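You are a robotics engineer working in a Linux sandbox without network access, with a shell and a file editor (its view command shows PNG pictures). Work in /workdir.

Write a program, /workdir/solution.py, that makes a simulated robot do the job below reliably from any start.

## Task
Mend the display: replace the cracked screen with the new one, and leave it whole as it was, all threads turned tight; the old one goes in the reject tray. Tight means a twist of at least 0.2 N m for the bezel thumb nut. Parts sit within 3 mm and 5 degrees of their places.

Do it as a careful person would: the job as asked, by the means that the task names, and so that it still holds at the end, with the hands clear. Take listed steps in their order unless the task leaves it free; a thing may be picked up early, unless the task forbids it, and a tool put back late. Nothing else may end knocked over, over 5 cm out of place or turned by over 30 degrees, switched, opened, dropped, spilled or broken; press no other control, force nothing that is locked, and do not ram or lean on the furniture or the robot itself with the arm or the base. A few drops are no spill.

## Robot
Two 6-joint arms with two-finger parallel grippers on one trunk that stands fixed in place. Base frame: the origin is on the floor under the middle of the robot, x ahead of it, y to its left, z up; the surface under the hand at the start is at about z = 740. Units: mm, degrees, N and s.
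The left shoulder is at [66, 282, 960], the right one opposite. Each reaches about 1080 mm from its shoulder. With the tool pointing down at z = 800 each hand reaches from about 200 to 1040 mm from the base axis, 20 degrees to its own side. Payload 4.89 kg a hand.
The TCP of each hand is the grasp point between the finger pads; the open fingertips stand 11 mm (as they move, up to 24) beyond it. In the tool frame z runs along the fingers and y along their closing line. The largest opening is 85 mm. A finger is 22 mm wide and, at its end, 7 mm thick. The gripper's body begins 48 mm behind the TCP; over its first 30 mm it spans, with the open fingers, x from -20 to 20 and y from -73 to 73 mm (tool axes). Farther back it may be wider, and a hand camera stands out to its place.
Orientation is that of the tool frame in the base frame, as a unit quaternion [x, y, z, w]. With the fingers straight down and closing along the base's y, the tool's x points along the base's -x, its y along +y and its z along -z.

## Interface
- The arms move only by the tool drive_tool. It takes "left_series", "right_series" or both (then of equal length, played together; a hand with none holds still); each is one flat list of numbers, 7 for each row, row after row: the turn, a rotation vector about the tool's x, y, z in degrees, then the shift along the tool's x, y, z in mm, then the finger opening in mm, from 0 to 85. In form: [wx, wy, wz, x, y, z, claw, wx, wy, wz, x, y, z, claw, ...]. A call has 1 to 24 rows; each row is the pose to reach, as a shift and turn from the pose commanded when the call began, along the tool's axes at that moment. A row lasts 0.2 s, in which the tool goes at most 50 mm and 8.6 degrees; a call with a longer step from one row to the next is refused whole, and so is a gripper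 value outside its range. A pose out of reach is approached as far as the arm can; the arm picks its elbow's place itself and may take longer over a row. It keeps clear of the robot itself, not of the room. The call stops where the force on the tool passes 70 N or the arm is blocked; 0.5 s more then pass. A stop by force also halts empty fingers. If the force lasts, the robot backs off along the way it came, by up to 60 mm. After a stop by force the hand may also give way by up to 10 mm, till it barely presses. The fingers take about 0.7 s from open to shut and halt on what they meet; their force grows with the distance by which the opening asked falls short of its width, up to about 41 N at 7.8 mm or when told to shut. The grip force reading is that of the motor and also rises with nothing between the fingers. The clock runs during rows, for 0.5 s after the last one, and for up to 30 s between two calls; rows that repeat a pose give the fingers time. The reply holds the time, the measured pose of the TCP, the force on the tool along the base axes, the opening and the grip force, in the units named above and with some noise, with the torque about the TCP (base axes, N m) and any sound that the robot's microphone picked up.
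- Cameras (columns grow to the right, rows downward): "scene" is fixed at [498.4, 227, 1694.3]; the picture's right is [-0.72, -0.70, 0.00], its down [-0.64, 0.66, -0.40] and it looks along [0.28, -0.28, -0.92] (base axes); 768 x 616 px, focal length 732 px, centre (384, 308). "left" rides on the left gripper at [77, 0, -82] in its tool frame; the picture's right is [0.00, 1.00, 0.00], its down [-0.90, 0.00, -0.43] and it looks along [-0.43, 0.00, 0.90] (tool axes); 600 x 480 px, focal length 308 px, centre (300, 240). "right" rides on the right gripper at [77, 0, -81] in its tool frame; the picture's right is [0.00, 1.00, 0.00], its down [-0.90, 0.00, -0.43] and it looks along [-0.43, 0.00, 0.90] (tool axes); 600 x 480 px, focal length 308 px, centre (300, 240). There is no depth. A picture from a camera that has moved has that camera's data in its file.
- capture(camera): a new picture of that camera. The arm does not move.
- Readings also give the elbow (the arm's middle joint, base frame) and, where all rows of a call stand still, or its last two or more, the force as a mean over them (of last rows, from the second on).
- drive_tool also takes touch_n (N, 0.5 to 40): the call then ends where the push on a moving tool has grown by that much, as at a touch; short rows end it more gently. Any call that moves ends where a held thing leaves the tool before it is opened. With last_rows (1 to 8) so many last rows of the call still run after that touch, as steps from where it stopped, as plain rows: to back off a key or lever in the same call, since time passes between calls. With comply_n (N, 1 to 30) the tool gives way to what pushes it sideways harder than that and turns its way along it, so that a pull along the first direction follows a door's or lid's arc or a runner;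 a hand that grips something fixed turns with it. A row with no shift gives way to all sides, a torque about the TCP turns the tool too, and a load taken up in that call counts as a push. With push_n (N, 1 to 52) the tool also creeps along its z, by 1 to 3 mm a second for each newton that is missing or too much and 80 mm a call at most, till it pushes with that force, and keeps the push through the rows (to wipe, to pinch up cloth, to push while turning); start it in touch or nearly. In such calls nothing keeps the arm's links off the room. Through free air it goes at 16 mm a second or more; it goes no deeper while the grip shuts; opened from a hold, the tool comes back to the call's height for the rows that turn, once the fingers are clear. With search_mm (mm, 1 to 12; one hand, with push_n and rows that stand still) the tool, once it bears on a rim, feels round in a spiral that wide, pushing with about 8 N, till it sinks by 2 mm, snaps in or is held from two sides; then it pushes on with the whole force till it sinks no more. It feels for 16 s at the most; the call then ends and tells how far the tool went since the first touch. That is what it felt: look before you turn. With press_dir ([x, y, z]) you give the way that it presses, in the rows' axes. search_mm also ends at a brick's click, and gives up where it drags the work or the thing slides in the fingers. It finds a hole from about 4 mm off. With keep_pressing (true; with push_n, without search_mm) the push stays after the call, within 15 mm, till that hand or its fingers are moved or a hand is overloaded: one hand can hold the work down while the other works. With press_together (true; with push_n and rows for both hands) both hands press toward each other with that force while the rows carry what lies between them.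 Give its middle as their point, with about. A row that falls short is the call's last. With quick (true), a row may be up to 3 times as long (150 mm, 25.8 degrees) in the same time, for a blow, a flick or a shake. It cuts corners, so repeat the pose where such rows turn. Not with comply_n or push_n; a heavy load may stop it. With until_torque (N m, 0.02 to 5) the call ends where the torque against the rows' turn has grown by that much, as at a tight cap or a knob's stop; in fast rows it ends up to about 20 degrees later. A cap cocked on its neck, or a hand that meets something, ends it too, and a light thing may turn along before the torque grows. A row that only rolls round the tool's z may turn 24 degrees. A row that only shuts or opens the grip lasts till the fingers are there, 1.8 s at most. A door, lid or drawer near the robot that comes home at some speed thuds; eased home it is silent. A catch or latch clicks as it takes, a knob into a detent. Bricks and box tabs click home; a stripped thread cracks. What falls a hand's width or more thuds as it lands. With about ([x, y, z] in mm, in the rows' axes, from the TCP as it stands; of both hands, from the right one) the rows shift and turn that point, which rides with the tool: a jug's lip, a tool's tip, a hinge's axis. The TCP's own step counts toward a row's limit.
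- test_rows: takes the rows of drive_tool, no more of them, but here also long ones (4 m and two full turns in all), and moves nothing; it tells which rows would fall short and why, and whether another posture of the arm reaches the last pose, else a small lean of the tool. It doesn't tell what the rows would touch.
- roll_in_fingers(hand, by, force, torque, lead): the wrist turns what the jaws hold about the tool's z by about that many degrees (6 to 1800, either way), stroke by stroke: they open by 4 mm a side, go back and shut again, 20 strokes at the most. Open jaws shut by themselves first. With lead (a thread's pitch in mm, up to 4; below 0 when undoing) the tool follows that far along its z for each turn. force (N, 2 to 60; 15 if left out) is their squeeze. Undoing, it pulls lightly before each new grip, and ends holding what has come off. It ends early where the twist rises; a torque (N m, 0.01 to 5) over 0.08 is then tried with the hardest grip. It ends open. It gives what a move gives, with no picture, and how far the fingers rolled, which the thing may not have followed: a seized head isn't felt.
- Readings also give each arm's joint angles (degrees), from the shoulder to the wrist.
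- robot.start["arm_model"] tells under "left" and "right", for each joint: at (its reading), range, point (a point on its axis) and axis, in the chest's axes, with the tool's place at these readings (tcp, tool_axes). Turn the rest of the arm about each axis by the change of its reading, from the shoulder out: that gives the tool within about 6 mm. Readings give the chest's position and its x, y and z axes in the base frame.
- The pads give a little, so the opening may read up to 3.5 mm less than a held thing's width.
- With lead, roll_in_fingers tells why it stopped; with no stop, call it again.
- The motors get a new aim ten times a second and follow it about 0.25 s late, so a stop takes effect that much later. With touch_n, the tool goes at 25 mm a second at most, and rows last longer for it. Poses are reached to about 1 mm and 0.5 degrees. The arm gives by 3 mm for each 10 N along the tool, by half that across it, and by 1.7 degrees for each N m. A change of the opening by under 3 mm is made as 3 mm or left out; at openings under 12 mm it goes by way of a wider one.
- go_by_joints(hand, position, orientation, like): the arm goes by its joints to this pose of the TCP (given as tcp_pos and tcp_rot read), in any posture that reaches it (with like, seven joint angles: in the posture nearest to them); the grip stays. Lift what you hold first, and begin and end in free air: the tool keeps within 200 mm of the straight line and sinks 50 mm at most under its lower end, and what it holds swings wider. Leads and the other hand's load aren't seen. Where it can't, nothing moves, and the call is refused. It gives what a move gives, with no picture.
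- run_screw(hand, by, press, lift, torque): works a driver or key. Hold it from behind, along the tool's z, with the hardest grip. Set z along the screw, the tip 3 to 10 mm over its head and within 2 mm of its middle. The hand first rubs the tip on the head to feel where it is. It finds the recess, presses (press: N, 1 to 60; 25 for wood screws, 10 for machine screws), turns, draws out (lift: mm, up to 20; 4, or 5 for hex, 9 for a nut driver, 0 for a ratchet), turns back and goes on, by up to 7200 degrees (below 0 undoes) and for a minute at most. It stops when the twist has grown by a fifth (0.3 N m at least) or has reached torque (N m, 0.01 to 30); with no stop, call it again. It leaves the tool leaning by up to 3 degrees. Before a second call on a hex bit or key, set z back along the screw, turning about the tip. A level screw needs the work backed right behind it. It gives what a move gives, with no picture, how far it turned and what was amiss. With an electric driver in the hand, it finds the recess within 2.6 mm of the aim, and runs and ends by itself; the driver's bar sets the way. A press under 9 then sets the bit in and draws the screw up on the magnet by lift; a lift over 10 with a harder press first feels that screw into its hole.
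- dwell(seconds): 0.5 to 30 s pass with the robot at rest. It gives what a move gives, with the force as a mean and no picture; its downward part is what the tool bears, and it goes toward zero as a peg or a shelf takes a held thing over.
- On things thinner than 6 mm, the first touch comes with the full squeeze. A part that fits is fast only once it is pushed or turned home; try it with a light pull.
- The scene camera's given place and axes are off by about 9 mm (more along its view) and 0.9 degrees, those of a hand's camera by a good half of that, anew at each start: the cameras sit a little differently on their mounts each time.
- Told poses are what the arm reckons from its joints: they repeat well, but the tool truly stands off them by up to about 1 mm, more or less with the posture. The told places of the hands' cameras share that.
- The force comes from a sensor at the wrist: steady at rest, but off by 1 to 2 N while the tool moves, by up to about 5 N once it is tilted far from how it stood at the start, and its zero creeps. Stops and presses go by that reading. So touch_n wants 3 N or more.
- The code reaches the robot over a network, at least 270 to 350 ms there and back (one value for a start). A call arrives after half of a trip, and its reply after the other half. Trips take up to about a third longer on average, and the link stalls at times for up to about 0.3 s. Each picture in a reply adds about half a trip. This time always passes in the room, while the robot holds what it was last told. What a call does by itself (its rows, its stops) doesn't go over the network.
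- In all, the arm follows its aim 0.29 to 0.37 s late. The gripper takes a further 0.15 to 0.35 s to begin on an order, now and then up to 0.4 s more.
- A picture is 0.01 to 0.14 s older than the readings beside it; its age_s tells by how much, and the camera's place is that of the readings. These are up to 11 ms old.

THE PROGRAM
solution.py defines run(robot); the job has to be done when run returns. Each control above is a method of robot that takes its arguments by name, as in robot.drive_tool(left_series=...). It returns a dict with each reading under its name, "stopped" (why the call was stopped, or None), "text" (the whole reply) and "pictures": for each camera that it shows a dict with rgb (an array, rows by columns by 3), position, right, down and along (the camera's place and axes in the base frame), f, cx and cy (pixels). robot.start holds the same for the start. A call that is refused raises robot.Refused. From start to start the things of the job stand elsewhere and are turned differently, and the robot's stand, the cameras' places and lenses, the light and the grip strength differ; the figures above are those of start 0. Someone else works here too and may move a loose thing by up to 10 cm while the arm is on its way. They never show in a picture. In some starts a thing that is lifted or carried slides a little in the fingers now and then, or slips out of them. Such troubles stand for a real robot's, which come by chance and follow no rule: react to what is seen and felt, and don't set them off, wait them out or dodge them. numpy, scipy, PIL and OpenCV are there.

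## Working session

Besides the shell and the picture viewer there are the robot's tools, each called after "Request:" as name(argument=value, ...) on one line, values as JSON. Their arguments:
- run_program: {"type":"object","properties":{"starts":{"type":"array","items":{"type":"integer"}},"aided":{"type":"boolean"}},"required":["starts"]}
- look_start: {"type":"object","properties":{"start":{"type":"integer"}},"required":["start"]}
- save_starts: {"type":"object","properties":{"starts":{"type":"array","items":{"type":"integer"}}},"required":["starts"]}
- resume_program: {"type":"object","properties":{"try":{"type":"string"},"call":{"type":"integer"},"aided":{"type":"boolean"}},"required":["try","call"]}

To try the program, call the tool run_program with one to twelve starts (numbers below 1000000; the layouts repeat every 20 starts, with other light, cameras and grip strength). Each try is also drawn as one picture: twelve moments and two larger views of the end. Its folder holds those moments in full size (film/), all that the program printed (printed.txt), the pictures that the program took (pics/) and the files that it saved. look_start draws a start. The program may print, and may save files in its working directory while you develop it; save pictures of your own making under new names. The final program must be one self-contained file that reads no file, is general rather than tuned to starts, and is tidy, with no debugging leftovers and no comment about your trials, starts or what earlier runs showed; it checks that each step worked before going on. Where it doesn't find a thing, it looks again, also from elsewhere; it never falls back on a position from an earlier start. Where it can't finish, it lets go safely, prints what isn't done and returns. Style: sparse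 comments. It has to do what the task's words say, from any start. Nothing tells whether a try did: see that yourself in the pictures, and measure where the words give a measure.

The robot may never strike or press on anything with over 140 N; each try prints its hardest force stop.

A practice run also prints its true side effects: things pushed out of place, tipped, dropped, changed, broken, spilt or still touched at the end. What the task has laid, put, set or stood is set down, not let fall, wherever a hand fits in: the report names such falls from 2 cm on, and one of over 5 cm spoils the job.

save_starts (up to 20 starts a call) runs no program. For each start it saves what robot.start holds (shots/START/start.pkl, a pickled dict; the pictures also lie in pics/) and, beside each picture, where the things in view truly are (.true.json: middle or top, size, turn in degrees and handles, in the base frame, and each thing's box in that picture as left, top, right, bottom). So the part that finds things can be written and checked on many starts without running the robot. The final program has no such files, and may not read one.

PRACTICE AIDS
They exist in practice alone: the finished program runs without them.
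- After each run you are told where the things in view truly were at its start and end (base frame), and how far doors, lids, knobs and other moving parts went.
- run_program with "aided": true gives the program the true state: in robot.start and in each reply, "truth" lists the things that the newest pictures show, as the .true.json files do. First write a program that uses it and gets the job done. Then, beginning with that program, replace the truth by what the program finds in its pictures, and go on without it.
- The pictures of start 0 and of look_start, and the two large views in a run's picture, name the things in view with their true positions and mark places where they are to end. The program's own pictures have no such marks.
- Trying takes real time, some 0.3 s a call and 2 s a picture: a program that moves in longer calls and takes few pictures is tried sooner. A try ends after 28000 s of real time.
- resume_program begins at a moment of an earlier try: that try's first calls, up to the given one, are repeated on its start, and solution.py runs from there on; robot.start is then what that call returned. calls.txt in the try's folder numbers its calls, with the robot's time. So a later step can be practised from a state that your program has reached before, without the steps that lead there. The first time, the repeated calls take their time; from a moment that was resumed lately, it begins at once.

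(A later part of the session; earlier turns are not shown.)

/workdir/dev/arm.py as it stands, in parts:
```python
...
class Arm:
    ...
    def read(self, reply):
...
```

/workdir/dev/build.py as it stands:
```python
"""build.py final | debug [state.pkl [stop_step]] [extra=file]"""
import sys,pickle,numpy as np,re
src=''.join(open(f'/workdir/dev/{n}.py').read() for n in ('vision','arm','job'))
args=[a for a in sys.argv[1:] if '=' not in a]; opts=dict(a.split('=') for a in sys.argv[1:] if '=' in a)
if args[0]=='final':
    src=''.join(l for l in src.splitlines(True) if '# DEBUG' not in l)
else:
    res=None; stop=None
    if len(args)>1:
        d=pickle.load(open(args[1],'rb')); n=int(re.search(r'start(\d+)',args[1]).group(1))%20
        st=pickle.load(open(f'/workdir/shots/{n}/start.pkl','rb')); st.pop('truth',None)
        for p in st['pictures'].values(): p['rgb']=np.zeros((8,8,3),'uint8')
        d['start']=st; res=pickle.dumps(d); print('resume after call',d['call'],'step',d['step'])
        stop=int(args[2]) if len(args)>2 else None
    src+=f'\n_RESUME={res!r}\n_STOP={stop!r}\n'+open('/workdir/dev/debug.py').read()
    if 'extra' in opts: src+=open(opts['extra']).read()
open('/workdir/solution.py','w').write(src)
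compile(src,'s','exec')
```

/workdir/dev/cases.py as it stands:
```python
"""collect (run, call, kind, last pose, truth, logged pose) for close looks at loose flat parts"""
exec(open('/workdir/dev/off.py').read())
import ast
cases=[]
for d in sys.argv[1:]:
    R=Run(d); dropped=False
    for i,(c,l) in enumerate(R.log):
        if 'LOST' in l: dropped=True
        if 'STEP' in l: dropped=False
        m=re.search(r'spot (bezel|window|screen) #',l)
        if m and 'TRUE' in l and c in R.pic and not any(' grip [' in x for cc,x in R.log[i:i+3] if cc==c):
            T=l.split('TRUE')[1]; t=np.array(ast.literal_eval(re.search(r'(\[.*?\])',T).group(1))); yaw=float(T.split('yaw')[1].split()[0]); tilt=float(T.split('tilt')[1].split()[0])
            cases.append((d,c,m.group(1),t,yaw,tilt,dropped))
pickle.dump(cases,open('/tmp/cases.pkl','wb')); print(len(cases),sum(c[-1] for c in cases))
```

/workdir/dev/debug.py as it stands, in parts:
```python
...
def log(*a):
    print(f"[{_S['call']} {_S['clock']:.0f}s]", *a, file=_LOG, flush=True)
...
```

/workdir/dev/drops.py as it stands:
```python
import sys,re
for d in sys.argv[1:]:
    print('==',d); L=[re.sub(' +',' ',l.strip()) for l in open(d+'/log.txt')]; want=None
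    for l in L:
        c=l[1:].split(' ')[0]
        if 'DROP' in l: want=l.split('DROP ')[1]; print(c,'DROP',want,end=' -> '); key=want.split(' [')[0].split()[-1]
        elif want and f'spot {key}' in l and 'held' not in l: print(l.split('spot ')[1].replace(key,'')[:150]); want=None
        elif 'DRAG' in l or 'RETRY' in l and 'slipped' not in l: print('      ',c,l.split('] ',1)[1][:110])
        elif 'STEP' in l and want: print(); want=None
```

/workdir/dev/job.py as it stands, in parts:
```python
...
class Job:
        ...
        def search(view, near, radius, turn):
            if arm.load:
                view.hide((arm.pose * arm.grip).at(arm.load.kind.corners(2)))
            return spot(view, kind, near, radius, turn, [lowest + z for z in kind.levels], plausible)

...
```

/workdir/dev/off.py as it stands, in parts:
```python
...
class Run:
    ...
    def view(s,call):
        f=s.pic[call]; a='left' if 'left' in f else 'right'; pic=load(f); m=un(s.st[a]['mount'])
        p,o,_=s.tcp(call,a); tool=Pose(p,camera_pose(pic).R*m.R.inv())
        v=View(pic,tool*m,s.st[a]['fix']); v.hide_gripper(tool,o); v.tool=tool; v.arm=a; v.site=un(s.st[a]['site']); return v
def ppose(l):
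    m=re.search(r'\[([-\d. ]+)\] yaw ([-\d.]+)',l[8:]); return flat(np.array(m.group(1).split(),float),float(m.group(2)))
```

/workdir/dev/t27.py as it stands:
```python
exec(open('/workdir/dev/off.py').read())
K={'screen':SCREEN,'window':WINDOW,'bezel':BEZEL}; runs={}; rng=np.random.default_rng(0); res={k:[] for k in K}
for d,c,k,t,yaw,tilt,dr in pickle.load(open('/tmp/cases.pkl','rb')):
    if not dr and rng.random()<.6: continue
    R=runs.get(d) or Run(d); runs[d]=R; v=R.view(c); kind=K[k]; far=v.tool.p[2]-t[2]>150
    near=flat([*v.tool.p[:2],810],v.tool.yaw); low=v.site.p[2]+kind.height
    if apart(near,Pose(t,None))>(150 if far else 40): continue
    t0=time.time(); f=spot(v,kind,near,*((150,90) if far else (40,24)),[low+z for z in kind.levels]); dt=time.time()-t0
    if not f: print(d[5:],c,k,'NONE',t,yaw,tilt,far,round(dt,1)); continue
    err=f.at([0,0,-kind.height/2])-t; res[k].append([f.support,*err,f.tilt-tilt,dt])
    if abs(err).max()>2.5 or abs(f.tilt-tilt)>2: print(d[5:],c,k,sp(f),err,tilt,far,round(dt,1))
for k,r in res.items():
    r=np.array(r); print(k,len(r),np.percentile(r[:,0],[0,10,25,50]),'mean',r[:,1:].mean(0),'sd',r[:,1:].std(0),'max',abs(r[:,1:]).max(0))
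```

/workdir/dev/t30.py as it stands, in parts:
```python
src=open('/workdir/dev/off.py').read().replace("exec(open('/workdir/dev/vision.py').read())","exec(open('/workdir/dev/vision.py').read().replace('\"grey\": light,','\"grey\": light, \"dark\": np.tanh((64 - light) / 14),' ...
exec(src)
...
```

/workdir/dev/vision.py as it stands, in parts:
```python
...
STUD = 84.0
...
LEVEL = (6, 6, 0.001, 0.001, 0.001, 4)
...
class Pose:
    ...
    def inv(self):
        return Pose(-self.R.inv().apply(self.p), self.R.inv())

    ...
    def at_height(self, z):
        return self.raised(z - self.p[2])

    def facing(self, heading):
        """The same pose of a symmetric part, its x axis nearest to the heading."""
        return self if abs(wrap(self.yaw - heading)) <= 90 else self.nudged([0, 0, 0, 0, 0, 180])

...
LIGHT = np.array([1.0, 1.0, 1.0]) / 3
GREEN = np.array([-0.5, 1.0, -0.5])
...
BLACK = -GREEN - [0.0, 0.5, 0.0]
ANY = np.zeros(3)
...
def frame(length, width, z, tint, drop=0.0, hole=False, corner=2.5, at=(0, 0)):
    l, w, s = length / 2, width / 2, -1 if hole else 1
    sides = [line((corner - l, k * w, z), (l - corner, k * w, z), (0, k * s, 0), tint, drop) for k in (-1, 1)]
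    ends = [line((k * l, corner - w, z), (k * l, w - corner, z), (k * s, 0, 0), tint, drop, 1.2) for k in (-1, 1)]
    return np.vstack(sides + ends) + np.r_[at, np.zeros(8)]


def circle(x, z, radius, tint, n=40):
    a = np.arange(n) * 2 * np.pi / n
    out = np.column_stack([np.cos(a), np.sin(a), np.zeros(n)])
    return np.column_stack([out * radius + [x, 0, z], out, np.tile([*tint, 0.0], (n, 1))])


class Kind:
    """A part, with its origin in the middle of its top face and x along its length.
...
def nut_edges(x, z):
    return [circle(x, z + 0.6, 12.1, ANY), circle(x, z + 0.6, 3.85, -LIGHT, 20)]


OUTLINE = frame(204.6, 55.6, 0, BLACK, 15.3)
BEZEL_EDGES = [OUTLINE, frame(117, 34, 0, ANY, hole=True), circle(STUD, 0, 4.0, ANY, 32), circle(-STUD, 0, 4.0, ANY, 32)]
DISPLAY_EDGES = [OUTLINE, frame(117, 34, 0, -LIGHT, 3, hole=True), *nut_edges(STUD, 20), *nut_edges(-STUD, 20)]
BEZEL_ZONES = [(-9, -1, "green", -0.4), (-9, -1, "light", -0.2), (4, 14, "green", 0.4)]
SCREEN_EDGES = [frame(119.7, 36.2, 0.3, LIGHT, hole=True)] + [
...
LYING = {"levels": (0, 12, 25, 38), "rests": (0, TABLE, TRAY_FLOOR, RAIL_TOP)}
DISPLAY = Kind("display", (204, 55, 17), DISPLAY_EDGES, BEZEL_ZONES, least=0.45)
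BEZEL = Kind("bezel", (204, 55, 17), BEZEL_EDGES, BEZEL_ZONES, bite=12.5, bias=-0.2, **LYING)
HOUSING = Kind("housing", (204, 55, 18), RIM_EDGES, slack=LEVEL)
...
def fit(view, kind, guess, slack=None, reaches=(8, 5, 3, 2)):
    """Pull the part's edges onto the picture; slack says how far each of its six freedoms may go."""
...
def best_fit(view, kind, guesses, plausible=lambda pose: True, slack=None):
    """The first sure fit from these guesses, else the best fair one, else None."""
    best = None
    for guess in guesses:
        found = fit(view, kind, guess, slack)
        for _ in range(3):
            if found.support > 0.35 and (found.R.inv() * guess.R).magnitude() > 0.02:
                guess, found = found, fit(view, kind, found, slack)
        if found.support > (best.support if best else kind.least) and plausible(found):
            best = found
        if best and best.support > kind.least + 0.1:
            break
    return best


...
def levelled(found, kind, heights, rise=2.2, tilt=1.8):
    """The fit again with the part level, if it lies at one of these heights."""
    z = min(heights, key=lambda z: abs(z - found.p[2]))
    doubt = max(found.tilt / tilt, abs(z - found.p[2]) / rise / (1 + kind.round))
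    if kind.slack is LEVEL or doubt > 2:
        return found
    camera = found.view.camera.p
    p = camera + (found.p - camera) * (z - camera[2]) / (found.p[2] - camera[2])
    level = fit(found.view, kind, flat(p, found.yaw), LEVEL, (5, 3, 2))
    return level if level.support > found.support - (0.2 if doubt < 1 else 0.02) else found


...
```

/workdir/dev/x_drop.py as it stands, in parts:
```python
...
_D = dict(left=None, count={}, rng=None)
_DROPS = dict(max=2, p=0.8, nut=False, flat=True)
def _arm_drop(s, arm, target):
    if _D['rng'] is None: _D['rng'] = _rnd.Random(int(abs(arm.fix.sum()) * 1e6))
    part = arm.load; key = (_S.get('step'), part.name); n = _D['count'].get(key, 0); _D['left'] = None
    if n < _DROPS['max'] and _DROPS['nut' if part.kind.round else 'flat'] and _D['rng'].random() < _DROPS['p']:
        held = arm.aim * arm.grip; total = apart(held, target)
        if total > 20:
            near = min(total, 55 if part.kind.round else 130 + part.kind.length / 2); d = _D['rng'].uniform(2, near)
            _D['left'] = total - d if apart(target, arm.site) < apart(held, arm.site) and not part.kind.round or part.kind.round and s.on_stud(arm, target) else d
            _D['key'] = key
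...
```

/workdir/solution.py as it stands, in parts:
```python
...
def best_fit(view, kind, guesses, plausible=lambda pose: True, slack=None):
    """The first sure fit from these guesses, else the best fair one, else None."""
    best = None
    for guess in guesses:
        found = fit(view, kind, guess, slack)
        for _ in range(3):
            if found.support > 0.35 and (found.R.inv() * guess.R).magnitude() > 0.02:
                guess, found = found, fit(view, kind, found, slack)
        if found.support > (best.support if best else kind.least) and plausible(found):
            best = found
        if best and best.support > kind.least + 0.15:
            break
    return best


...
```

View /tmp/m.png

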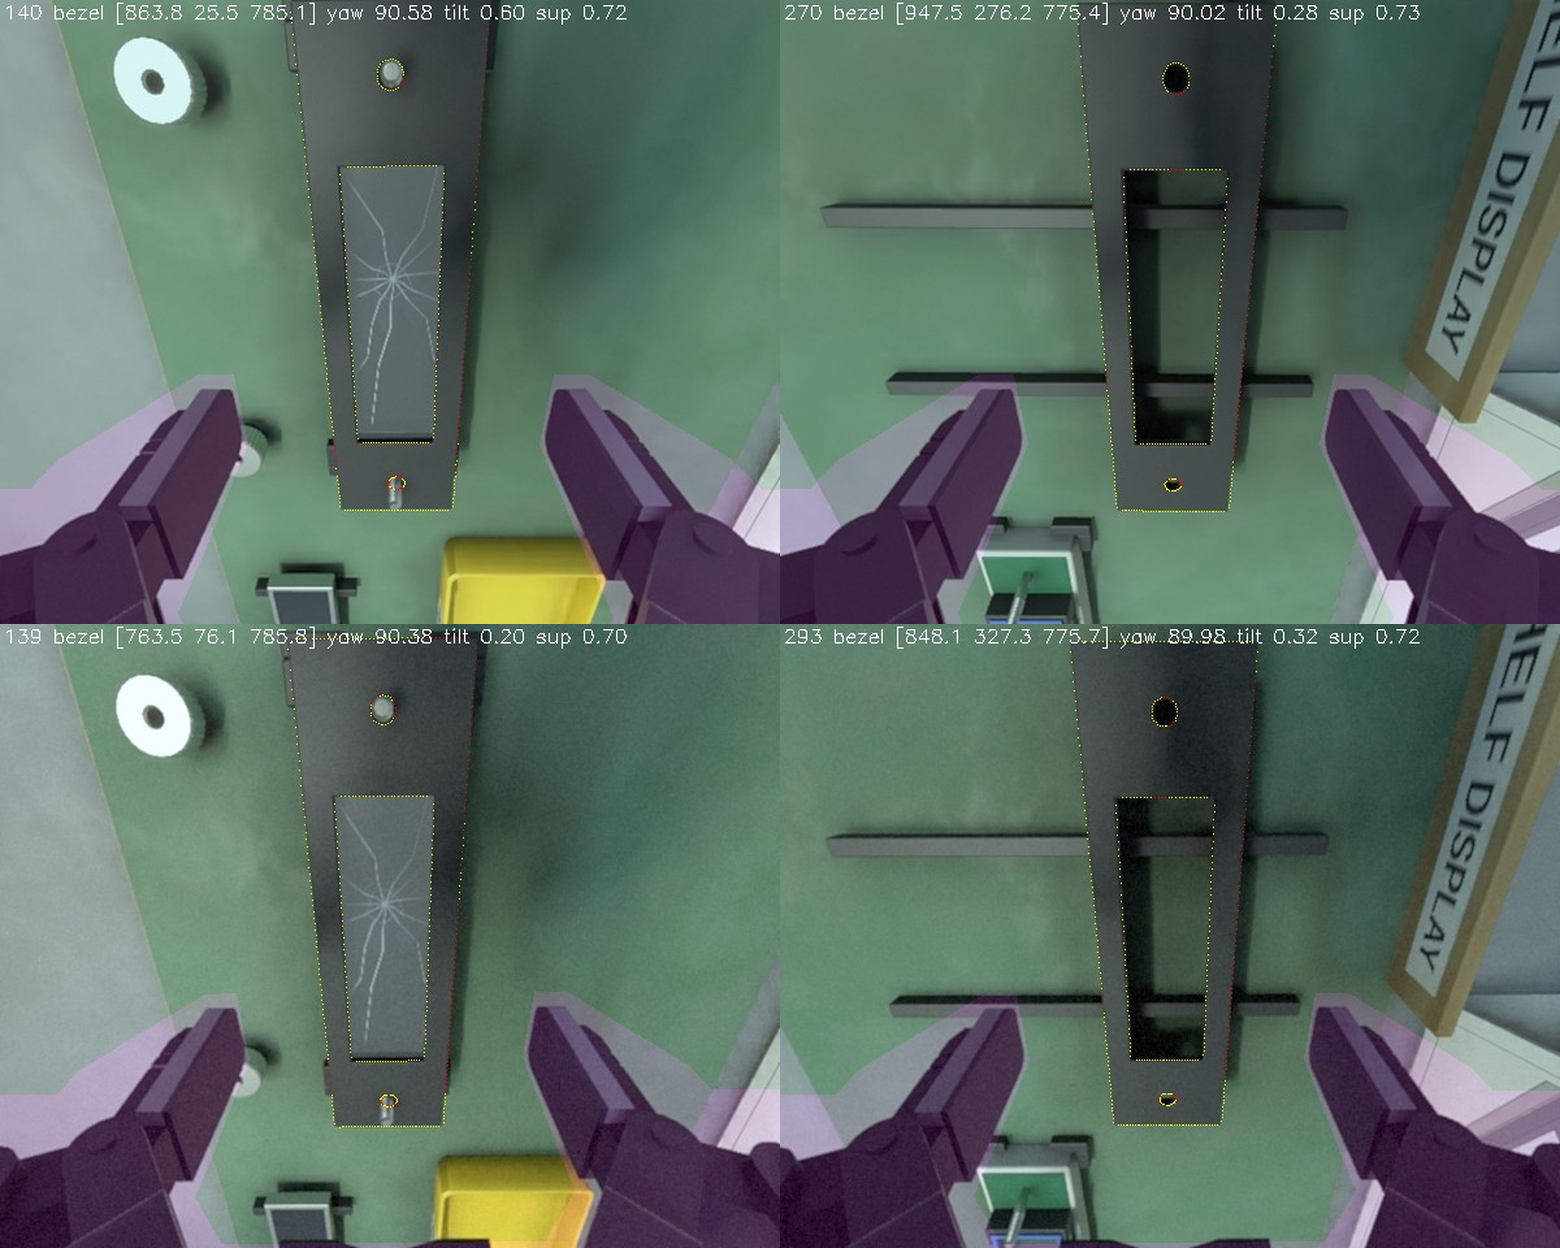

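```bash
cd /workdir; cat > dev/t32.py <<'EOF'
exec(open('/workdir/dev/off.py').read())
cases=[]
for d in sys.argv[1:]:
    R=Run(d)
    for i,(c,l) in enumerate(R.log):
        if ('spot bezel ' in l) and 'None' not in l[:40] and c in R.pic:
            m=re.search(r'z \[([\d.]+), ([\d.]+)\]',l)
            p=ppose(l)
            if not m or abs(float(m.group(2))-float(m.group(1))-17)>1: continue
            v=R.view(c); held='held' in l or any(' grip [' in x for cc,x in R.log[i:i+4] if cc==c)
            if not held: p=p.at_height(float(m.group(2))+v.site.p[2]-750)
            cases.append((v,p.facing(v.tool.yaw),held))
print(len(cases))
for name,W,tint in [('black',55.6,BLACK),('any',55.6,ANY),('any',55.0,ANY),('any',55.3,ANY),('green',55.3,-GREEN*1.5),('green',55.6,-GREEN*1.5)]:
    K=Kind('s',(204,55,17),[frame(149+W,W,0,tint,15.3)]+BEZEL_EDGES[1:])
    out={0:[],1:[]}
    for v,p,h in cases:
        f=fit(v,K,p,None,(5,3,2)); lv=fit(v,K,p,LEVEL,(5,3,2)); d=p.inv()*f
        out[h].append([d.p[2],*d.slopes,*(p.inv()*lv).p[:2],f.support,lv.support])
    print(name,W,'rest',np.mean(out[0],0),np.std(out[0],0)[:5],np.min(out[0],0)[5:],'\n      held',np.mean(out[1],0),np.std(out[1],0)[:5],np.min(out[1],0)[5:])
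EOF
python dev/t32.py runs/014_* runs/012_start*
```

```text
112
black 55.6 rest [ 0.1  -0.18 -0.03 -0.08 -0.03  0.74  0.74] [0.32 0.19 0.28 0.08 0.06] [0.68 0.68] 
      held [ 0.06 -0.34  0.4  -0.03 -0.13  0.79  0.67] [0.12 0.13 0.68 0.08 0.1 ] [0.6  0.47]
any 55.6 rest [-0.25 -0.35  0.05 -0.15  0.08  0.92  0.87] [0.28 0.1  0.3  0.15 0.08] [0.84 0.75] 
      held [ 0.07 -0.33  0.44 -0.03 -0.12  0.8   0.67] [0.12 0.13 0.66 0.08 0.1 ] [0.6  0.47]
any 55.0 rest [ 0.72 -0.    0.   -0.03  0.06  0.91  0.82] [0.3  0.12 0.28 0.21 0.09] [0.85 0.52] 
      held [ 0.61  0.    0.08  0.03 -0.07  0.85  0.66] [0.1  0.11 0.68 0.13 0.11] [0.7  0.32]
any 55.3 rest [ 0.24 -0.17  0.03 -0.11  0.08  0.92  0.86] [0.29 0.11 0.29 0.18 0.08] [0.86 0.72] 
      held [ 0.31 -0.14  0.52 -0.01 -0.06  0.84  0.67] [0.11 0.12 0.78 0.09 0.09] [0.69 0.45]
green 55.3 rest [ 0.34 -0.13 -0.08 -0.03  0.05  0.77  0.74] [0.28 0.12 0.29 0.1  0.07] [0.7  0.65] 
      held [ 0.28 -0.17  0.51 -0.01 -0.07  0.83  0.67] [0.12 0.12 0.8  0.09 0.09] [0.69 0.41]
green 55.6 rest [-0.04 -0.25 -0.1  -0.1  -0.06  0.76  0.75] [0.26 0.13 0.3  0.08 0.07] [0.68 0.68] 
      held [ 0.05 -0.36  0.35 -0.03 -0.14  0.79  0.67] [0.12 0.13 0.61 0.08 0.1 ] [0.57 0.45]
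```

```bash
cd /workdir; python dev/cases.py runs/012_* runs/013_* runs/014_* runs/010_* ; (time python dev/t27.py) 2>&1 | tail -25; cp dev/vision.py /tmp/vision_a.py; python - <<'EOF'
p='dev/vision.py'; s=open(p).read()
s=s.replace('''OUTLINE = frame(204.6, 55.6, 0, BLACK, 15.3)
BEZEL_EDGES = [OUTLINE, frame(117, 34, 0, ANY, hole=True), circle(STUD, 0, 4.0, ANY, 32), circle(-STUD, 0, 4.0, ANY, 32)]
DISPLAY_EDGES = [OUTLINE, frame(117, 34, 0, -LIGHT, 3, hole=True), *nut_edges(STUD, 20), *nut_edges(-STUD, 20)]
''','''BEZEL_EDGES = [frame(204.3, 55.3, 0, ANY, 15.3), frame(117, 34, 0, ANY, hole=True),
               circle(STUD, 0, 4.0, ANY, 32), circle(-STUD, 0, 4.0, ANY, 32)]
DISPLAY_EDGES = [frame(204.6, 55.6, 0, BLACK, 15.3), frame(117, 34, 0, -LIGHT, 3, hole=True),
                 *nut_edges(STUD, 20), *nut_edges(-STUD, 20)]
''')
s=s.replace('bite=12.5, bias=-0.2, **LYING)','bite=12.5, least=0.68, bias=-0.2, **LYING)')
s=s.replace("kind.least + 0.1:","kind.least + 0.15:")
open(p,'w').write(s)
EOF
(time python dev/t27.py) 2>&1 | tail -25
```

```text
252 68
012_start11 227 screen [842.6 -188.7 763.4] yaw 269.85 tilt 4.02 sup 0.95 [-0.27 -2.44  0.91] 0.0 False 1.2
012_start12 199 screen [662.5 75.1 778.3] yaw 269.68 tilt 5.71 sup 0.85 [-0.46  1.53  1.82] 0.0 False 1.0
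013_start5 243 screen [820.6 29.5 751.3] yaw 276.12 tilt 11.31 sup 0.87 [ 2.38  0.89 -7.16] 0.0 True 5.1
010_start14 220 screen NONE [863.  24. 814.] -89.0 0.0 False 6.3
screen 65 [0.81 0.89 0.94 0.99] mean [-0.05  0.2  -0.59  0.61  2.37] sd [0.49 0.86 1.07 1.6  2.33] max [ 2.38  2.44  7.16 11.31  6.57]
window 48 [0.96 1.   1.   1.  ] mean [-0.21 -0.08  0.27  0.2   0.4 ] sd [0.48 0.59 0.51 0.23 0.21] max [1.26 1.58 1.21 0.65 0.62]
bezel 34 [0.65 0.7  0.72 0.75] mean [ 0.16 -0.22  0.21  0.4   1.84] sd [0.49 0.55 0.74 0.26 2.26] max [1.09 1.35 1.8  1.48 9.18]

real	4m8.871s
user	4m8.574s
sys	0m0.380s
012_start11 227 screen [842.6 -188.7 763.4] yaw 269.85 tilt 4.02 sup 0.95 [-0.27 -2.44  0.91] 0.0 False 1.1
013_start5 243 screen [820.0 29.5 753.8] yaw 275.49 tilt 5.85 sup 0.96 [ 1.43  0.67 -4.64] 0.0 True 6.3
010_start14 220 screen NONE [863.  24. 814.] -89.0 0.0 False 7.6
screen 65 [0.81 0.9  0.94 0.99] mean [-0.06  0.19 -0.59  0.44  2.82] sd [0.43 0.84 0.8  0.89 2.82] max [1.43 2.44 4.64 5.85 8.54]
window 48 [0.96 1.   1.   1.  ] mean [-0.21 -0.08  0.27  0.2   0.4 ] sd [0.48 0.59 0.51 0.23 0.2 ] max [1.26 1.58 1.21 0.65 0.69]
bezel 34 [0.88 0.89 0.91 0.93] mean [ 0.03 -0.17  0.37  0.32  1.38] sd [0.48 0.55 0.59 0.27 1.28] max [1.01 1.36 1.53 1.23 8.44]

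real	4m23.684s
user	4m23.486s
sys	0m0.316s
```

```bash
cd /workdir; sed -i 's/if kind.slack is LEVEL or doubt > 2:/if kind.slack is LEVEL or doubt > 3.5:/' dev/vision.py
python - <<'EOF'
s=open('/workdir/dev/x_drop.py').read()
s=s.replace("""    if _D['rng'] is None: _D['rng'] = _rnd.Random(int(abs(arm.fix.sum()) * 1e6))
""","""    if _D['rng'] is None:
        _D['rng'] = _rnd.Random(int(abs(arm.fix.sum()) * 1e6))
        if _DROPS.get('mix') and arm.site.p[0] < 800 and _D['rng'].random() < _DROPS['mix']: _DROPS.update(nut=True, flat=False, p=1, max=2)
        log('MODE', _DROPS)
""").replace("flat=True)","flat=True, mix=0.55)")
open('/workdir/dev/x_drop.py','w').write(s)
EOF
cat > /tmp/stop12.py <<'EOF'
_steps = Job.steps
Job.steps = lambda s: _steps(s)[:12]
EOF
cat dev/x_drop.py /tmp/stop12.py > /tmp/x.py; python dev/build.py debug extra=/tmp/x.py; for f in vision arm job; do cp dev/$f.py dev/${f}_v4.py; done
```

```text
(no output)
```

Request:
run_program(starts=[14,9,1,8,2,3,4,6,7,10], aided=true)

```text
start 14: the program ran to its end; ended at 648 s after 305 calls; force stops 0; side effects: none; picture: runs/015_start14/film.png
truly, at the start (base frame, mm): new screen middle [803.0, -235.0, 763.0], turned -90.0 degrees; display window middle [863.0, 25.0, 779.0], turned -90.0 degrees; display bezel middle [863.0, 25.0, 777.0], turned -90.0 degrees; bezel thumb nut middle [863.0, 109.0, 796.0], turned -90.0 degrees; bezel thumb nut middle [863.0, -59.0, 796.0], turned -90.0 degrees; cracked screen middle [863.0, 25.0, 772.0], turned -90.0 degrees; reject tray top [943.0, -235.0, 754.0], turned -90.0 degrees; display housing middle [863.0, 25.0, 774.0], turned -90.0 degrees; reject tray middle [943.0, -235.0, 763.0], turned -90.0 degrees
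truly, at the end (base frame, mm): new screen middle [803.0, -235.0, 763.0], turned -90.0 degrees; display window middle [865.0, 276.0, 761.0], turned -90.0 degrees; display bezel middle [947.0, 277.0, 767.0], turned -90.0 degrees; bezel thumb nut middle [782.0, 109.0, 760.0], turned 165.0 degrees; bezel thumb nut middle [783.0, -58.0, 760.0], turned -31.0 degrees; cracked screen middle [923.0, -33.0, 754.0], turned -86.0 degrees; reject tray top [943.0, -235.0, 754.0], turned -90.0 degrees; reject tray middle [943.0, -235.0, 763.0], turned -90.0 degrees; display housing middle [863.0, 25.0, 774.0], turned -90.0 degrees; display work board middle [903.0, 25.0, 766.0], turned -90.0 degrees
Setback: the bezel slipped out of the fingers.
Setback: the bezel slipped out of the fingers.
Setback: the window slipped out of the fingers.
Setback: the window slipped out of the fingers.
Setback: the cracked screen slipped out of the fingers.
Setback: the cracked screen is out of reach.
Setback: the cracked screen is out of reach.
Setback: the cracked screen is out of reach.
Setback: the cracked screen is out of reach.
Setback: the cracked screen is out of reach.
Setback: the cracked screen is out of reach.
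Setback: the cracked screen is out of reach.
Setback: the cracked screen is out of reach.
Setback: the cracked screen is out of reach.
Giving up: 10 setbacks in one step.
Not done: put the cracked screen in the tray; put the new screen in; put the window back; put the bezel back; screw the left nut on; screw the right nut on.
sim 648.1 real 931 calls 305

start 9: the program ran to its end; ended at 733 s after 325 calls; force stops 0; side effects: none; picture: runs/015_start9/film.png
truly, at the start (base frame, mm): new screen middle [753.0, -185.0, 763.0], turned -90.0 degrees; display window middle [813.0, 75.0, 779.0], turned -90.0 degrees; display bezel middle [813.0, 75.0, 777.0], turned -90.0 degrees; bezel thumb nut middle [813.0, 159.0, 796.0], turned -90.0 degrees; bezel thumb nut middle [813.0, -9.0, 796.0], turned -90.0 degrees; cracked screen middle [813.0, 75.0, 772.0], turned -90.0 degrees; reject tray top [866.0, -162.0, 754.0], turned -103.0 degrees; reject tray middle [866.0, -162.0, 763.0], turned -103.0 degrees; display housing middle [813.0, 75.0, 774.0], turned -90.0 degrees; display work board middle [853.0, 75.0, 766.0], turned -90.0 degrees
truly, at the end (base frame, mm): new screen middle [753.0, -185.0, 763.0], turned -90.0 degrees; display window middle [815.0, 327.0, 761.0], turned -90.0 degrees; display bezel middle [898.0, 326.0, 767.0], turned -90.0 degrees; bezel thumb nut middle [733.0, 158.0, 760.0], turned 174.0 degrees; bezel thumb nut middle [733.0, -9.0, 760.0], turned -36.0 degrees; cracked screen middle [890.0, 22.0, 754.0], turned -105.0 degrees; reject tray top [866.0, -162.0, 754.0], turned -103.0 degrees; reject tray middle [866.0, -162.0, 763.0], turned -103.0 degrees; display housing middle [812.0, 75.0, 774.0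], turned -90.0 degrees; display work board middle [853.0, 75.0, 766.0], turned -90.0 degrees
Setback: the bezel slipped out of the fingers.
Setback: the bezel slipped out of the fingers.
Setback: the window slipped out of the fingers.
Setback: the cracked screen slipped out of the fingers.
Setback: the cracked screen slipped out of the fingers.
Setback: the fingers met something beside the cracked screen.
Setback: the right arm was stopped: it fell short.
Setback: the right arm was stopped: it fell short.
Setback: the fingers met something beside the cracked screen.
Setback: the right arm was stopped: it fell short.
Setback: the right arm was stopped: it fell short.
Setback: the fingers met something beside the cracked screen.
Setback: the fingers met something beside the cracked screen.
Giving up: 10 setbacks in one step.
Not done: put the cracked screen in the tray; put the new screen in; put the window back; put the bezel back; screw the left nut on; screw the right nut on.
sim 732.6 real 1041 calls 325

start 1: the program ran to its end; ended at 1648 s after 807 calls; force stops 0; side effects: none; picture: runs/015_start1/film.png
truly, at the start (base frame, mm): new screen middle [753.0, -285.0, 763.0], turned -90.0 degrees; display window middle [813.0, -25.0, 779.0], turned -90.0 degrees; display bezel middle [813.0, -25.0, 777.0], turned -90.0 degrees; bezel thumb nut middle [813.0, 59.0, 796.0], turned -90.0 degrees; bezel thumb nut middle [813.0, -109.0, 796.0], turned -90.0 degrees; cracked screen middle [813.0, -25.0, 772.0], turned -90.0 degrees; reject tray top [852.0, -270.0, 754.0], turned 97.0 degrees; reject tray middle [852.0, -270.0, 763.0], turned 97.0 degrees; display housing middle [813.0, -25.0, 774.0], turned -90.0 degrees; display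 work board middle [853.0, -25.0, 766.0], turned -90.0 degrees
truly, at the end (base frame, mm): new screen middle [812.0, -25.0, 772.0], turned -90.0 degrees; display window middle [812.0, -24.0, 779.0], turned -90.0 degrees; display bezel middle [812.0, -25.0, 777.0], turned -90.0 degrees; bezel thumb nut middle [812.0, 59.0, 796.0], turned -133.0 degrees; bezel thumb nut middle [812.0, -109.0, 796.0], turned 69.0 degrees; cracked screen middle [849.0, -262.0, 758.0], turned -83.0 degrees; reject tray top [852.0, -270.0, 754.0], turned 97.0 degrees; reject tray middle [852.0, -270.0, 763.0], turned 97.0 degrees; display housing middle [812.0, -25.0, 774.0], turned -90.0 degrees; display work board middle [853.0, -25.0, 766.0], turned -90.0 degrees
Setback: the bezel slipped out of the fingers.
Setback: the bezel slipped out of the fingers.
Setback: the window slipped out of the fingers.
Setback: the cracked screen slipped out of the fingers.
Setback: the cracked screen slipped out of the fingers.
Setback: the new screen slipped out of the fingers.
Setback: the new screen slipped out of the fingers.
Setback: the window slipped out of the fingers.
Setback: the window slipped out of the fingers.
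Setback: the window does not go in.
Setback: the bezel slipped out of the fingers.
Setback: the bezel slipped out of the fingers.
Setback: the right nut does not run down.
The display is mended.
sim 1647.4 real 2289 calls 807

start 8: the program ran to its end; ended at 563 s after 330 calls; force stops 0; side effects: none; picture: runs/015_start8/film.png
truly, at the start (base frame, mm): new screen middle [603.0, -185.0, 763.0], turned -90.0 degrees; display window middle [663.0, 75.0, 779.0], turned -90.0 degrees; display bezel middle [663.0, 75.0, 777.0], turned -90.0 degrees; bezel thumb nut middle [663.0, 159.0, 796.0], turned -90.0 degrees; bezel thumb nut middle [663.0, -9.0, 796.0], turned -90.0 degrees; cracked screen middle [663.0, 75.0, 772.0], turned -90.0 degrees; reject tray top [743.0, -185.0, 754.0], turned -90.0 degrees; display housing middle [663.0, 75.0, 774.0], turned -90.0 degrees; display work board middle [703.0, 75.0, 766.0], turned -90.0 degrees; reject tray middle [743.0, -185.0, 763.0], turned -90.0 degrees; display leaflet middle [983.0, 75.0, 873.0], turned -90.0 degrees
truly, at the end (base frame, mm): new screen middle [603.0, -185.0, 763.0], turned -90.0 degrees; display window middle [663.0, 76.0, 779.0], turned -90.0 degrees; display bezel middle [663.0, 76.0, 779.0], turned -90.0 degrees; bezel thumb nut middle [663.0, 159.0, 796.0], turned -90.0 degrees; bezel thumb nut middle [590.0, -110.0, 763.0], turned -90.0 degrees; cracked screen middle [663.0, 75.0, 772.0], turned -90.0 degrees; reject tray top [743.0, -185.0, 754.0], turned -90.0 degrees; reject tray middle [743.0, -185.0, 763.0], turned -90.0 degrees; display housing middle [663.0, 75.0, 774.0], turned -90.0 degrees; display work board middle [703.0, 75.0, 766.0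], turned -90.0 degrees
Setback: the right nut slipped out of the fingers.
Setback: the right nut is not to be seen.
Setback: the right nut is not to be seen.
Setback: the right nut is not to be seen.
Setback: the right nut is not to be seen.
Setback: the right nut is not to be seen.
Setback: the right nut is not to be seen.
Setback: the right nut is not to be seen.
Setback: the right nut is not to be seen.
Setback: the right nut is not to be seen.
Giving up: 10 setbacks in one step.
Not done: take the right nut off; take the left nut off; take the bezel off; take the window out; put the cracked screen in the tray; put the new screen in; put the window back; put the bezel back; screw the left nut on; screw the right nut on.
sim 562.8 real 830 calls 330

start 2: the program ran to its end; ended at 1485 s after 689 calls; force stops 0; side effects: none; picture: runs/015_start2/film.png
truly, at the start (base frame, mm): new screen middle [603.0, -185.0, 763.0], turned -90.0 degrees; display window middle [663.0, 75.0, 779.0], turned -90.0 degrees; display bezel middle [663.0, 75.0, 777.0], turned -90.0 degrees; bezel thumb nut middle [663.0, 159.0, 796.0], turned -90.0 degrees; bezel thumb nut middle [663.0, -9.0, 796.0], turned -90.0 degrees; cracked screen middle [663.0, 75.0, 772.0], turned -90.0 degrees; reject tray top [743.0, -185.0, 754.0], turned -90.0 degrees; display housing middle [663.0, 75.0, 774.0], turned -90.0 degrees; display work board middle [703.0, 75.0, 766.0], turned -90.0 degrees; reject tray middle [743.0, -185.0, 763.0], turned -90.0 degrees
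truly, at the end (base frame, mm): new screen middle [663.0, 76.0, 772.0], turned -90.0 degrees; display window middle [662.0, 76.0, 779.0], turned -90.0 degrees; display bezel middle [663.0, 76.0, 777.0], turned -90.0 degrees; bezel thumb nut middle [662.0, 160.0, 796.0], turned -140.0 degrees; bezel thumb nut middle [663.0, -8.0, 796.0], turned 43.0 degrees; cracked screen middle [746.0, -163.0, 758.0], turned -92.0 degrees; reject tray top [758.0, -185.0, 754.0], turned -93.0 degrees; reject tray middle [758.0, -185.0, 763.0], turned -93.0 degrees; display housing middle [663.0, 76.0, 774.0], turned -90.0 degrees; display work board middle [703.0, 75.0, 766.0], turned -90.0 degrees
Setback: the window slipped out of the fingers.
Setback: the window slipped out of the fingers.
Setback: the window slipped out of the fingers.
Setback: the cracked screen slipped out of the fingers.
Setback: the fingers missed the cracked screen.
Setback: the fingers missed the cracked screen.
Setback: the fingers met something beside the cracked screen.
Setback: the cracked screen slipped out of the fingers.
Setback: the new screen slipped out of the fingers.
Setback: the new screen slipped out of the fingers.
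Setback: the new screen slipped out of the fingers.
Setback: the window slipped out of the fingers.
Setback: the window slipped out of the fingers.
The display is mended.
sim 1485.0 real 2052 calls 689

start 3: the program ran to its end; ended at 608 s after 325 calls; force stops 0; side effects: none; picture: runs/015_start3/film.png
truly, at the start (base frame, mm): new screen middle [653.0, -185.0, 763.0], turned -90.0 degrees; display window middle [713.0, 75.0, 779.0], turned -90.0 degrees; display bezel middle [713.0, 75.0, 777.0], turned -90.0 degrees; bezel thumb nut middle [713.0, 159.0, 796.0], turned -90.0 degrees; bezel thumb nut middle [713.0, -9.0, 796.0], turned -90.0 degrees; cracked screen middle [713.0, 75.0, 772.0], turned -90.0 degrees; reject tray top [793.0, -185.0, 754.0], turned -90.0 degrees; display housing middle [713.0, 75.0, 774.0], turned -90.0 degrees; display work board middle [753.0, 75.0, 766.0], turned -90.0 degrees; display leaflet middle [1033.0, 75.0, 873.0], turned -90.0 degrees; reject tray middle [793.0, -185.0, 763.0], turned -90.0 degrees
truly, at the end (base frame, mm): new screen middle [653.0, -185.0, 763.0], turned -90.0 degrees; display window middle [713.0, 75.0, 779.0], turned -90.0 degrees; display bezel middle [713.0, 76.0, 779.0], turned -90.0 degrees; bezel thumb nut middle [713.0, 159.0, 796.0], turned -90.0 degrees; bezel thumb nut middle [617.0, -44.0, 761.0], turned -38.0 degrees; cracked screen middle [713.0, 75.0, 772.0], turned -90.0 degrees; reject tray top [793.0, -185.0, 754.0], turned -90.0 degrees; reject tray middle [793.0, -185.0, 763.0], turned -90.0 degrees; display housing middle [713.0, 75.0, 774.0], turned -90.0 degrees; display work board middle [753.0, 75.0, 766.0], turned -90.0 degrees
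Setback: the right nut slipped out of the fingers.
Setback: the fingers met something beside the right nut.
Setback: the right nut is not to be seen.
Setback: the right nut is not to be seen.
Setback: the right nut is not to be seen.
Setback: the right nut is not to be seen.
Setback: the right nut is not to be seen.
Setback: the right nut is not to be seen.
Setback: the right nut is not to be seen.
Setback: the right nut is not to be seen.
Giving up: 10 setbacks in one step.
Not done: take the right nut off; take the left nut off; take the bezel off; take the window out; put the cracked screen in the tray; put the new screen in; put the window back; put the bezel back; screw the left nut on; screw the right nut on.
sim 607.7 real 861 calls 325

start 4: the program ran to its end; ended at 1472 s after 660 calls; force stops 0; side effects: none; picture: runs/015_start4/film.png
truly, at the start (base frame, mm): new screen middle [653.0, -235.0, 763.0], turned -90.0 degrees; display window middle [713.0, 25.0, 779.0], turned -90.0 degrees; display bezel middle [713.0, 25.0, 777.0], turned -90.0 degrees; bezel thumb nut middle [713.0, 109.0, 796.0], turned -90.0 degrees; bezel thumb nut middle [713.0, -59.0, 796.0], turned -90.0 degrees; cracked screen middle [713.0, 25.0, 772.0], turned -90.0 degrees; reject tray top [793.0, -235.0, 754.0], turned -90.0 degrees; reject tray middle [793.0, -235.0, 763.0], turned -90.0 degrees; display housing middle [713.0, 25.0, 774.0], turned -90.0 degrees; display work board middle [753.0, 25.0, 766.0], turned -90.0 degrees
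truly, at the end (base frame, mm): new screen middle [712.0, 26.0, 772.0], turned -90.0 degrees; display window middle [712.0, 26.0, 779.0], turned -90.0 degrees; display bezel middle [712.0, 26.0, 777.0], turned -90.0 degrees; bezel thumb nut middle [712.0, 110.0, 796.0], turned -12.0 degrees; bezel thumb nut middle [712.0, -58.0, 796.0], turned 12.0 degrees; cracked screen middle [793.0, -221.0, 758.0], turned -96.0 degrees; reject tray top [800.0, -236.0, 754.0], turned -94.0 degrees; reject tray middle [800.0, -236.0, 763.0], turned -94.0 degrees; display housing middle [712.0, 26.0, 774.0], turned -90.0 degrees; display work board middle [753.0, 25.0, 766.0], turned -90.0 degrees
Setback: the bezel slipped out of the fingers.
Setback: the bezel slipped out of the fingers.
Setback: the cracked screen slipped out of the fingers.
Setback: the cracked screen slipped out of the fingers.
Setback: the new screen slipped out of the fingers.
Setback: the new screen slipped out of the fingers.
Setback: the fingers met something beside the new screen.
Setback: the window slipped out of the fingers.
Setback: the window slipped out of the fingers.
Setback: the window slipped out of the fingers.
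Setback: the bezel slipped out of the fingers.
Setback: the bezel slipped out of the fingers.
The display is mended.
sim 1471.6 real 1986 calls 660

start 6: the program ran to its end; ended at 1464 s after 682 calls; force stops 0; side effects: none; picture: runs/015_start6/film.png
truly, at the start (base frame, mm): new screen middle [703.0, -185.0, 763.0], turned -90.0 degrees; display window middle [763.0, 75.0, 779.0], turned -90.0 degrees; display bezel middle [763.0, 75.0, 777.0], turned -90.0 degrees; bezel thumb nut middle [763.0, 159.0, 796.0], turned -90.0 degrees; bezel thumb nut middle [763.0, -9.0, 796.0], turned -90.0 degrees; cracked screen middle [763.0, 75.0, 772.0], turned -90.0 degrees; reject tray top [843.0, -185.0, 754.0], turned -90.0 degrees; reject tray middle [843.0, -185.0, 763.0], turned -90.0 degrees
truly, at the end (base frame, mm): new screen middle [763.0, 75.0, 772.0], turned -90.0 degrees; display window middle [762.0, 75.0, 779.0], turned -90.0 degrees; display bezel middle [762.0, 74.0, 777.0], turned -90.0 degrees; bezel thumb nut middle [762.0, 158.0, 796.0], turned -17.0 degrees; bezel thumb nut middle [762.0, -10.0, 796.0], turned 9.0 degrees; cracked screen middle [851.0, -187.0, 758.0], turned -93.0 degrees; reject tray top [852.0, -186.0, 754.0], turned -94.0 degrees; reject tray middle [852.0, -186.0, 763.0], turned -94.0 degrees; display housing middle [762.0, 74.0, 774.0], turned -90.0 degrees; display work board middle [803.0, 75.0, 766.0], turned -90.0 degrees
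Setback: the cracked screen slipped out of the fingers.
Setback: the fingers met something beside the cracked screen.
Setback: the cracked screen slipped out of the fingers.
Setback: the new screen slipped out of the fingers.
Setback: the new screen slipped out of the fingers.
Setback: the fingers met something beside the new screen.
Setback: the fingers met something beside the new screen.
Setback: the fingers met something beside the new screen.
Setback: the window slipped out of the fingers.
Setback: the window slipped out of the fingers.
Setback: the bezel slipped out of the fingers.
Setback: the bezel slipped out of the fingers.
The display is mended.
sim 1464.1 real 2035 calls 682

start 7: the program ran to its end; ended at 1332 s after 385 calls; force stops 0; side effects: none; picture: runs/015_start7/film.png
truly, at the start (base frame, mm): new screen middle [703.0, -185.0, 763.0], turned -90.0 degrees; display window middle [763.0, 75.0, 779.0], turned -90.0 degrees; display bezel middle [763.0, 75.0, 777.0], turned -90.0 degrees; bezel thumb nut middle [763.0, 159.0, 796.0], turned -90.0 degrees; bezel thumb nut middle [763.0, -9.0, 796.0], turned -90.0 degrees; cracked screen middle [763.0, 75.0, 772.0], turned -90.0 degrees; reject tray top [843.0, -185.0, 754.0], turned -90.0 degrees; display housing middle [763.0, 75.0, 774.0], turned -90.0 degrees; display work board middle [803.0, 75.0, 766.0], turned -90.0 degrees
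truly, at the end (base frame, mm): new screen middle [703.0, -185.0, 763.0], turned -90.0 degrees; display window middle [798.0, 137.0, 768.0], turned -85.0 degrees; display bezel middle [849.0, 326.0, 767.0], turned -90.0 degrees; bezel thumb nut middle [683.0, 159.0, 760.0], turned 174.0 degrees; bezel thumb nut middle [683.0, -9.0, 760.0], turned -37.0 degrees; cracked screen middle [763.0, 74.0, 772.0], turned -90.0 degrees; reject tray top [843.0, -185.0, 754.0], turned -90.0 degrees; reject tray middle [843.0, -185.0, 763.0], turned -90.0 degrees; display housing middle [763.0, 74.0, 774.0], turned -90.0 degrees; display work board middle [803.0, 75.0, 766.0], turned -90.0 degrees
Setback: the bezel slipped out of the fingers.
Setback: the bezel slipped out of the fingers.
Setback: the window slipped out of the fingers.
Setback: the window is not to be seen.
Setback: the window is not to be seen.
Setback: the window is not to be seen.
Setback: the window is not to be seen.
Setback: the window is not to be seen.
Setback: the window is not to be seen.
Setback: the window is not to be seen.
Setback: the window is not to be seen.
Setback: the window is not to be seen.
Giving up: 10 setbacks in one step.
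Not done: take the window out; put the cracked screen in the tray; put the new screen in; put the window back; put the bezel back; screw the left nut on; screw the right nut on.
sim 1332.2 real 2099 calls 385

start 10: the program ran to its end; ended at 1318 s after 602 calls; force stops 0; side effects: none; picture: runs/015_start10/film.png
truly, at the start (base frame, mm): new screen middle [653.0, -235.0, 763.0], turned -90.0 degrees; display window middle [713.0, 25.0, 779.0], turned -90.0 degrees; display bezel middle [713.0, 25.0, 777.0], turned -90.0 degrees; bezel thumb nut middle [713.0, 109.0, 796.0], turned -90.0 degrees; bezel thumb nut middle [713.0, -59.0, 796.0], turned -90.0 degrees; cracked screen middle [713.0, 25.0, 772.0], turned -90.0 degrees; reject tray top [793.0, -235.0, 754.0], turned -90.0 degrees; reject tray middle [793.0, -235.0, 763.0], turned -90.0 degrees; display housing middle [713.0, 25.0, 774.0], turned -90.0 degrees; display work board middle [753.0, 25.0, 766.0], turned -90.0 degrees
truly, at the end (base frame, mm): new screen middle [712.0, 25.0, 772.0], turned -90.0 degrees; display window middle [712.0, 25.0, 779.0], turned -90.0 degrees; display bezel middle [712.0, 25.0, 777.0], turned -90.0 degrees; bezel thumb nut middle [712.0, 109.0, 795.0], turned 129.0 degrees; bezel thumb nut middle [712.0, -59.0, 796.0], turned 135.0 degrees; cracked screen middle [787.0, -230.0, 758.0], turned -90.0 degrees; reject tray top [794.0, -235.0, 754.0], turned -91.0 degrees; reject tray middle [794.0, -235.0, 763.0], turned -91.0 degrees; display housing middle [712.0, 25.0, 774.0], turned -90.0 degrees; display work board middle [753.0, 25.0, 766.0], turned -90.0 degrees
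Setback: the window slipped out of the fingers.
Setback: the window slipped out of the fingers.
Setback: the cracked screen slipped out of the fingers.
Setback: the cracked screen slipped out of the fingers.
Setback: the window slipped out of the fingers.
Setback: the window slipped out of the fingers.
Setback: the window slipped out of the fingers.
Setback: the bezel slipped out of the fingers.
Setback: the bezel slipped out of the fingers.
The display is mended.
sim 1317.7 real 1785 calls 602
```

```bash
cd /workdir; python dev/drops.py runs/015_start{14,9,7,8,3} | cut -c1-220; ls runs/015_start8/ | grep fit | sed -n 17,30p | tr '\n' ' '
```

```text
== runs/015_start14
150 DROP bezel [-0. 67. 73.] ->  #2 [861.7 97.5 787.7] yaw 89.45 tilt 6.54 sup 0.95 TRUE [862.0, 96.0, 779.0] yaw -91.0 tilt 7 z [759.0, 799.0]
167 DROP bezel [ 83. 248. 51.] ->  #2 [945.3 273.5 776.0] yaw 89.96 tilt 0.17 sup 0.93 TRUE [945.0, 273.0, 767.0] yaw -90.0 tilt 0 z [759.0, 776.0]
205 DROP window [ -0. 120. 61.] ->  #1 [856.8 149.1 782.6] yaw 84.90 tilt 26.71 sup 0.91 TRUE [857.0, 148.0, 781.0] yaw -95.0 tilt 27 z [750.0, 812.0]
221 DROP window [ -0. 217. 52.] ->  #1 [862.8 242.6 763.1] yaw 89.22 tilt 7.55 sup 1.00 TRUE [863.0, 242.0, 761.0] yaw -91.0 tilt 8 z [750.0, 772.0]
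265 DROP cracked screen [ -0. -72. 65.] ->  #28 [923.2 -33.7 757.6] yaw 273.97 tilt 1.40 sup 0.92 TRUE [923.0, -33.0, 754.0] yaw -86.0 tilt 0 z [750.0, 759.0]
       272 RETRY the cracked screen is out of reach
       276 RETRY the cracked screen is out of reach
       280 RETRY the cracked screen is out of reach
       284 RETRY the cracked screen is out of reach
       288 RETRY the cracked screen is out of reach
       292 RETRY the cracked screen is out of reach
       296 RETRY the cracked screen is out of reach
       300 RETRY the cracked screen is out of reach
       304 RETRY the cracked screen is out of reach
== runs/015_start9
149 DROP bezel [ 0. 34. 73.] ->  #3 [811.8 112.1 790.7] yaw 90.87 tilt 5.62 sup 0.95 TRUE [812.0, 111.0, 781.0] yaw -89.0 tilt 5 z [764.0, 799.0]
165 DROP bezel [ 54. 175. 62.] ->  #2 [867.0 249.2 776.0] yaw 91.52 tilt 1.07 sup 0.94 TRUE [867.0, 249.0, 767.0] yaw -88.0 tilt 1 z [757.0, 777.0]
200 DROP window [ 0. 131. 61.] ->  #1 [810.2 210.6 780.1] yaw 88.48 tilt 23.25 sup 0.96 TRUE [810.0, 210.0, 778.0] yaw -91.0 tilt 24 z [750.0, 805.0]
239 DROP cracked screen [ -0. -54. 64.] ->  #29 None TRUE [819.0, 34.0, 790.0] yaw -87.0 tilt 17 z [768.0, 813.0] near [813.1 21.5 814.3] yaw 270.20 tilt 0.00
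261 DROP cracked screen [ 9. -55. 80.] ->  #6 [889.2 24.2 757.9] yaw 254.66 tilt 0.64 sup 0.99 TRUE [888.0, 24.0, 754.0] yaw -105.0 tilt 0 z [750.0, 759.0]
       271 RETRY the fingers met something beside the cracked screen
       276 DRAG cracked screen [888.3 24.6 758.4] yaw 254.79 tilt 0.00 sup 0.98
       280 RETRY the right arm was stopped: it fell short
       281 RETRY the right arm was stopped: it fell short
       289 RETRY the fingers met something beside the cracked screen
       294 DRAG cracked screen [888.9 23.8 758.4] yaw 254.82 tilt 0.00 sup 0.96
       298 RETRY the right arm was stopped: it fell short
       299 RETRY the right arm was stopped: it fell short
       307 RETRY the fingers met something beside the cracked screen
       312 DRAG cracked screen [890.2 22.5 758.4] yaw 254.95 tilt 0.00 sup 0.96
       323 RETRY the fingers met something beside the cracked screen
== runs/015_start7
150 DROP bezel [ -0. 176. 74.] ->  #2 [762.6 250.5 785.8] yaw 90.35 tilt 10.49 sup 0.84 TRUE [763.0, 249.0, 777.0] yaw -90.0 tilt 10 z [750.0, 804.0]
166 DROP bezel [ 40. 211. 72.] ->  #2 [804.3 285.3 776.1] yaw 90.24 tilt 0.24 sup 0.97 TRUE [804.0, 286.0, 767.0] yaw -90.0 tilt 0 z [759.0, 776.0]
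201 DROP window [-0. 82. 61.] ->  #49 None TRUE [798.0, 137.0, 768.0] yaw -85.0 tilt 53 z [750.0, 786.0] near [762.9 156.5 810.7] yaw 90.30 tilt 0.00
       224 RETRY the window is not to be seen
       244 RETRY the window is not to be seen
       264 RETRY the window is not to be seen
       284 RETRY the window is not to be seen
       304 RETRY the window is not to be seen
       324 RETRY the window is not to be seen
       344 RETRY the window is not to be seen
       364 RETRY the window is not to be seen
       384 RETRY the window is not to be seen
== runs/015_start8
82 DROP right nut [ -3. -84. 76.] ->  #9 None TRUE [590.0, -110.0, 763.0] yaw -90.0 tilt 90 z [748.0, 777.0] near [660.8 -8.7 825.0] yaw 1.21 tilt 0.00
       109 RETRY the right nut is not to be seen
       135 RETRY the right nut is not to be seen
       159 RETRY the right nut is not to be seen
       185 RETRY the right nut is not to be seen
       215 RETRY the right nut is not to be seen
       245 RETRY the right nut is not to be seen
       275 RETRY the right nut is not to be seen
       299 RETRY the right nut is not to be seen
       329 RETRY the right nut is not to be seen
== runs/015_start3
83 DROP right nut [ -9. -84. 74.] ->  #9 None TRUE [666.0, -25.0, 764.0] yaw 174.0 tilt 159 z [750.0, 778.0] near [703.8 -8.7 823.6] yaw 352.23 tilt 0.00
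       96 RETRY the fingers met something beside the right nut
       129 RETRY the right nut is not to be seen
       137 DRAG right nut [665.8 -23.7 760.0] yaw 352.23 tilt 0.00 sup 0.50
       166 RETRY the right nut is not to be seen
       188 RETRY the right nut is not to be seen
       214 RETRY the right nut is not to be seen
       240 RETRY the right nut is not to be seen
       266 RETRY the right nut is not to be seen
       296 RETRY the right nut is not to be seen
       324 RETRY the right nut is not to be seen
fit_0087_017.jpg fit_0089_018.jpg fit_0091_019.jpg fit_0093_020.jpg fit_0095_021.jpg fit_0097_022.jpg fit_0099_023.jpg fit_0101_024.jpg fit_0103_025.jpg fit_0105_026.jpg fit_0107_027.jpg fit_0109_028.jpg fit_0111_029.jpg fit_0113_030.jpg 
```

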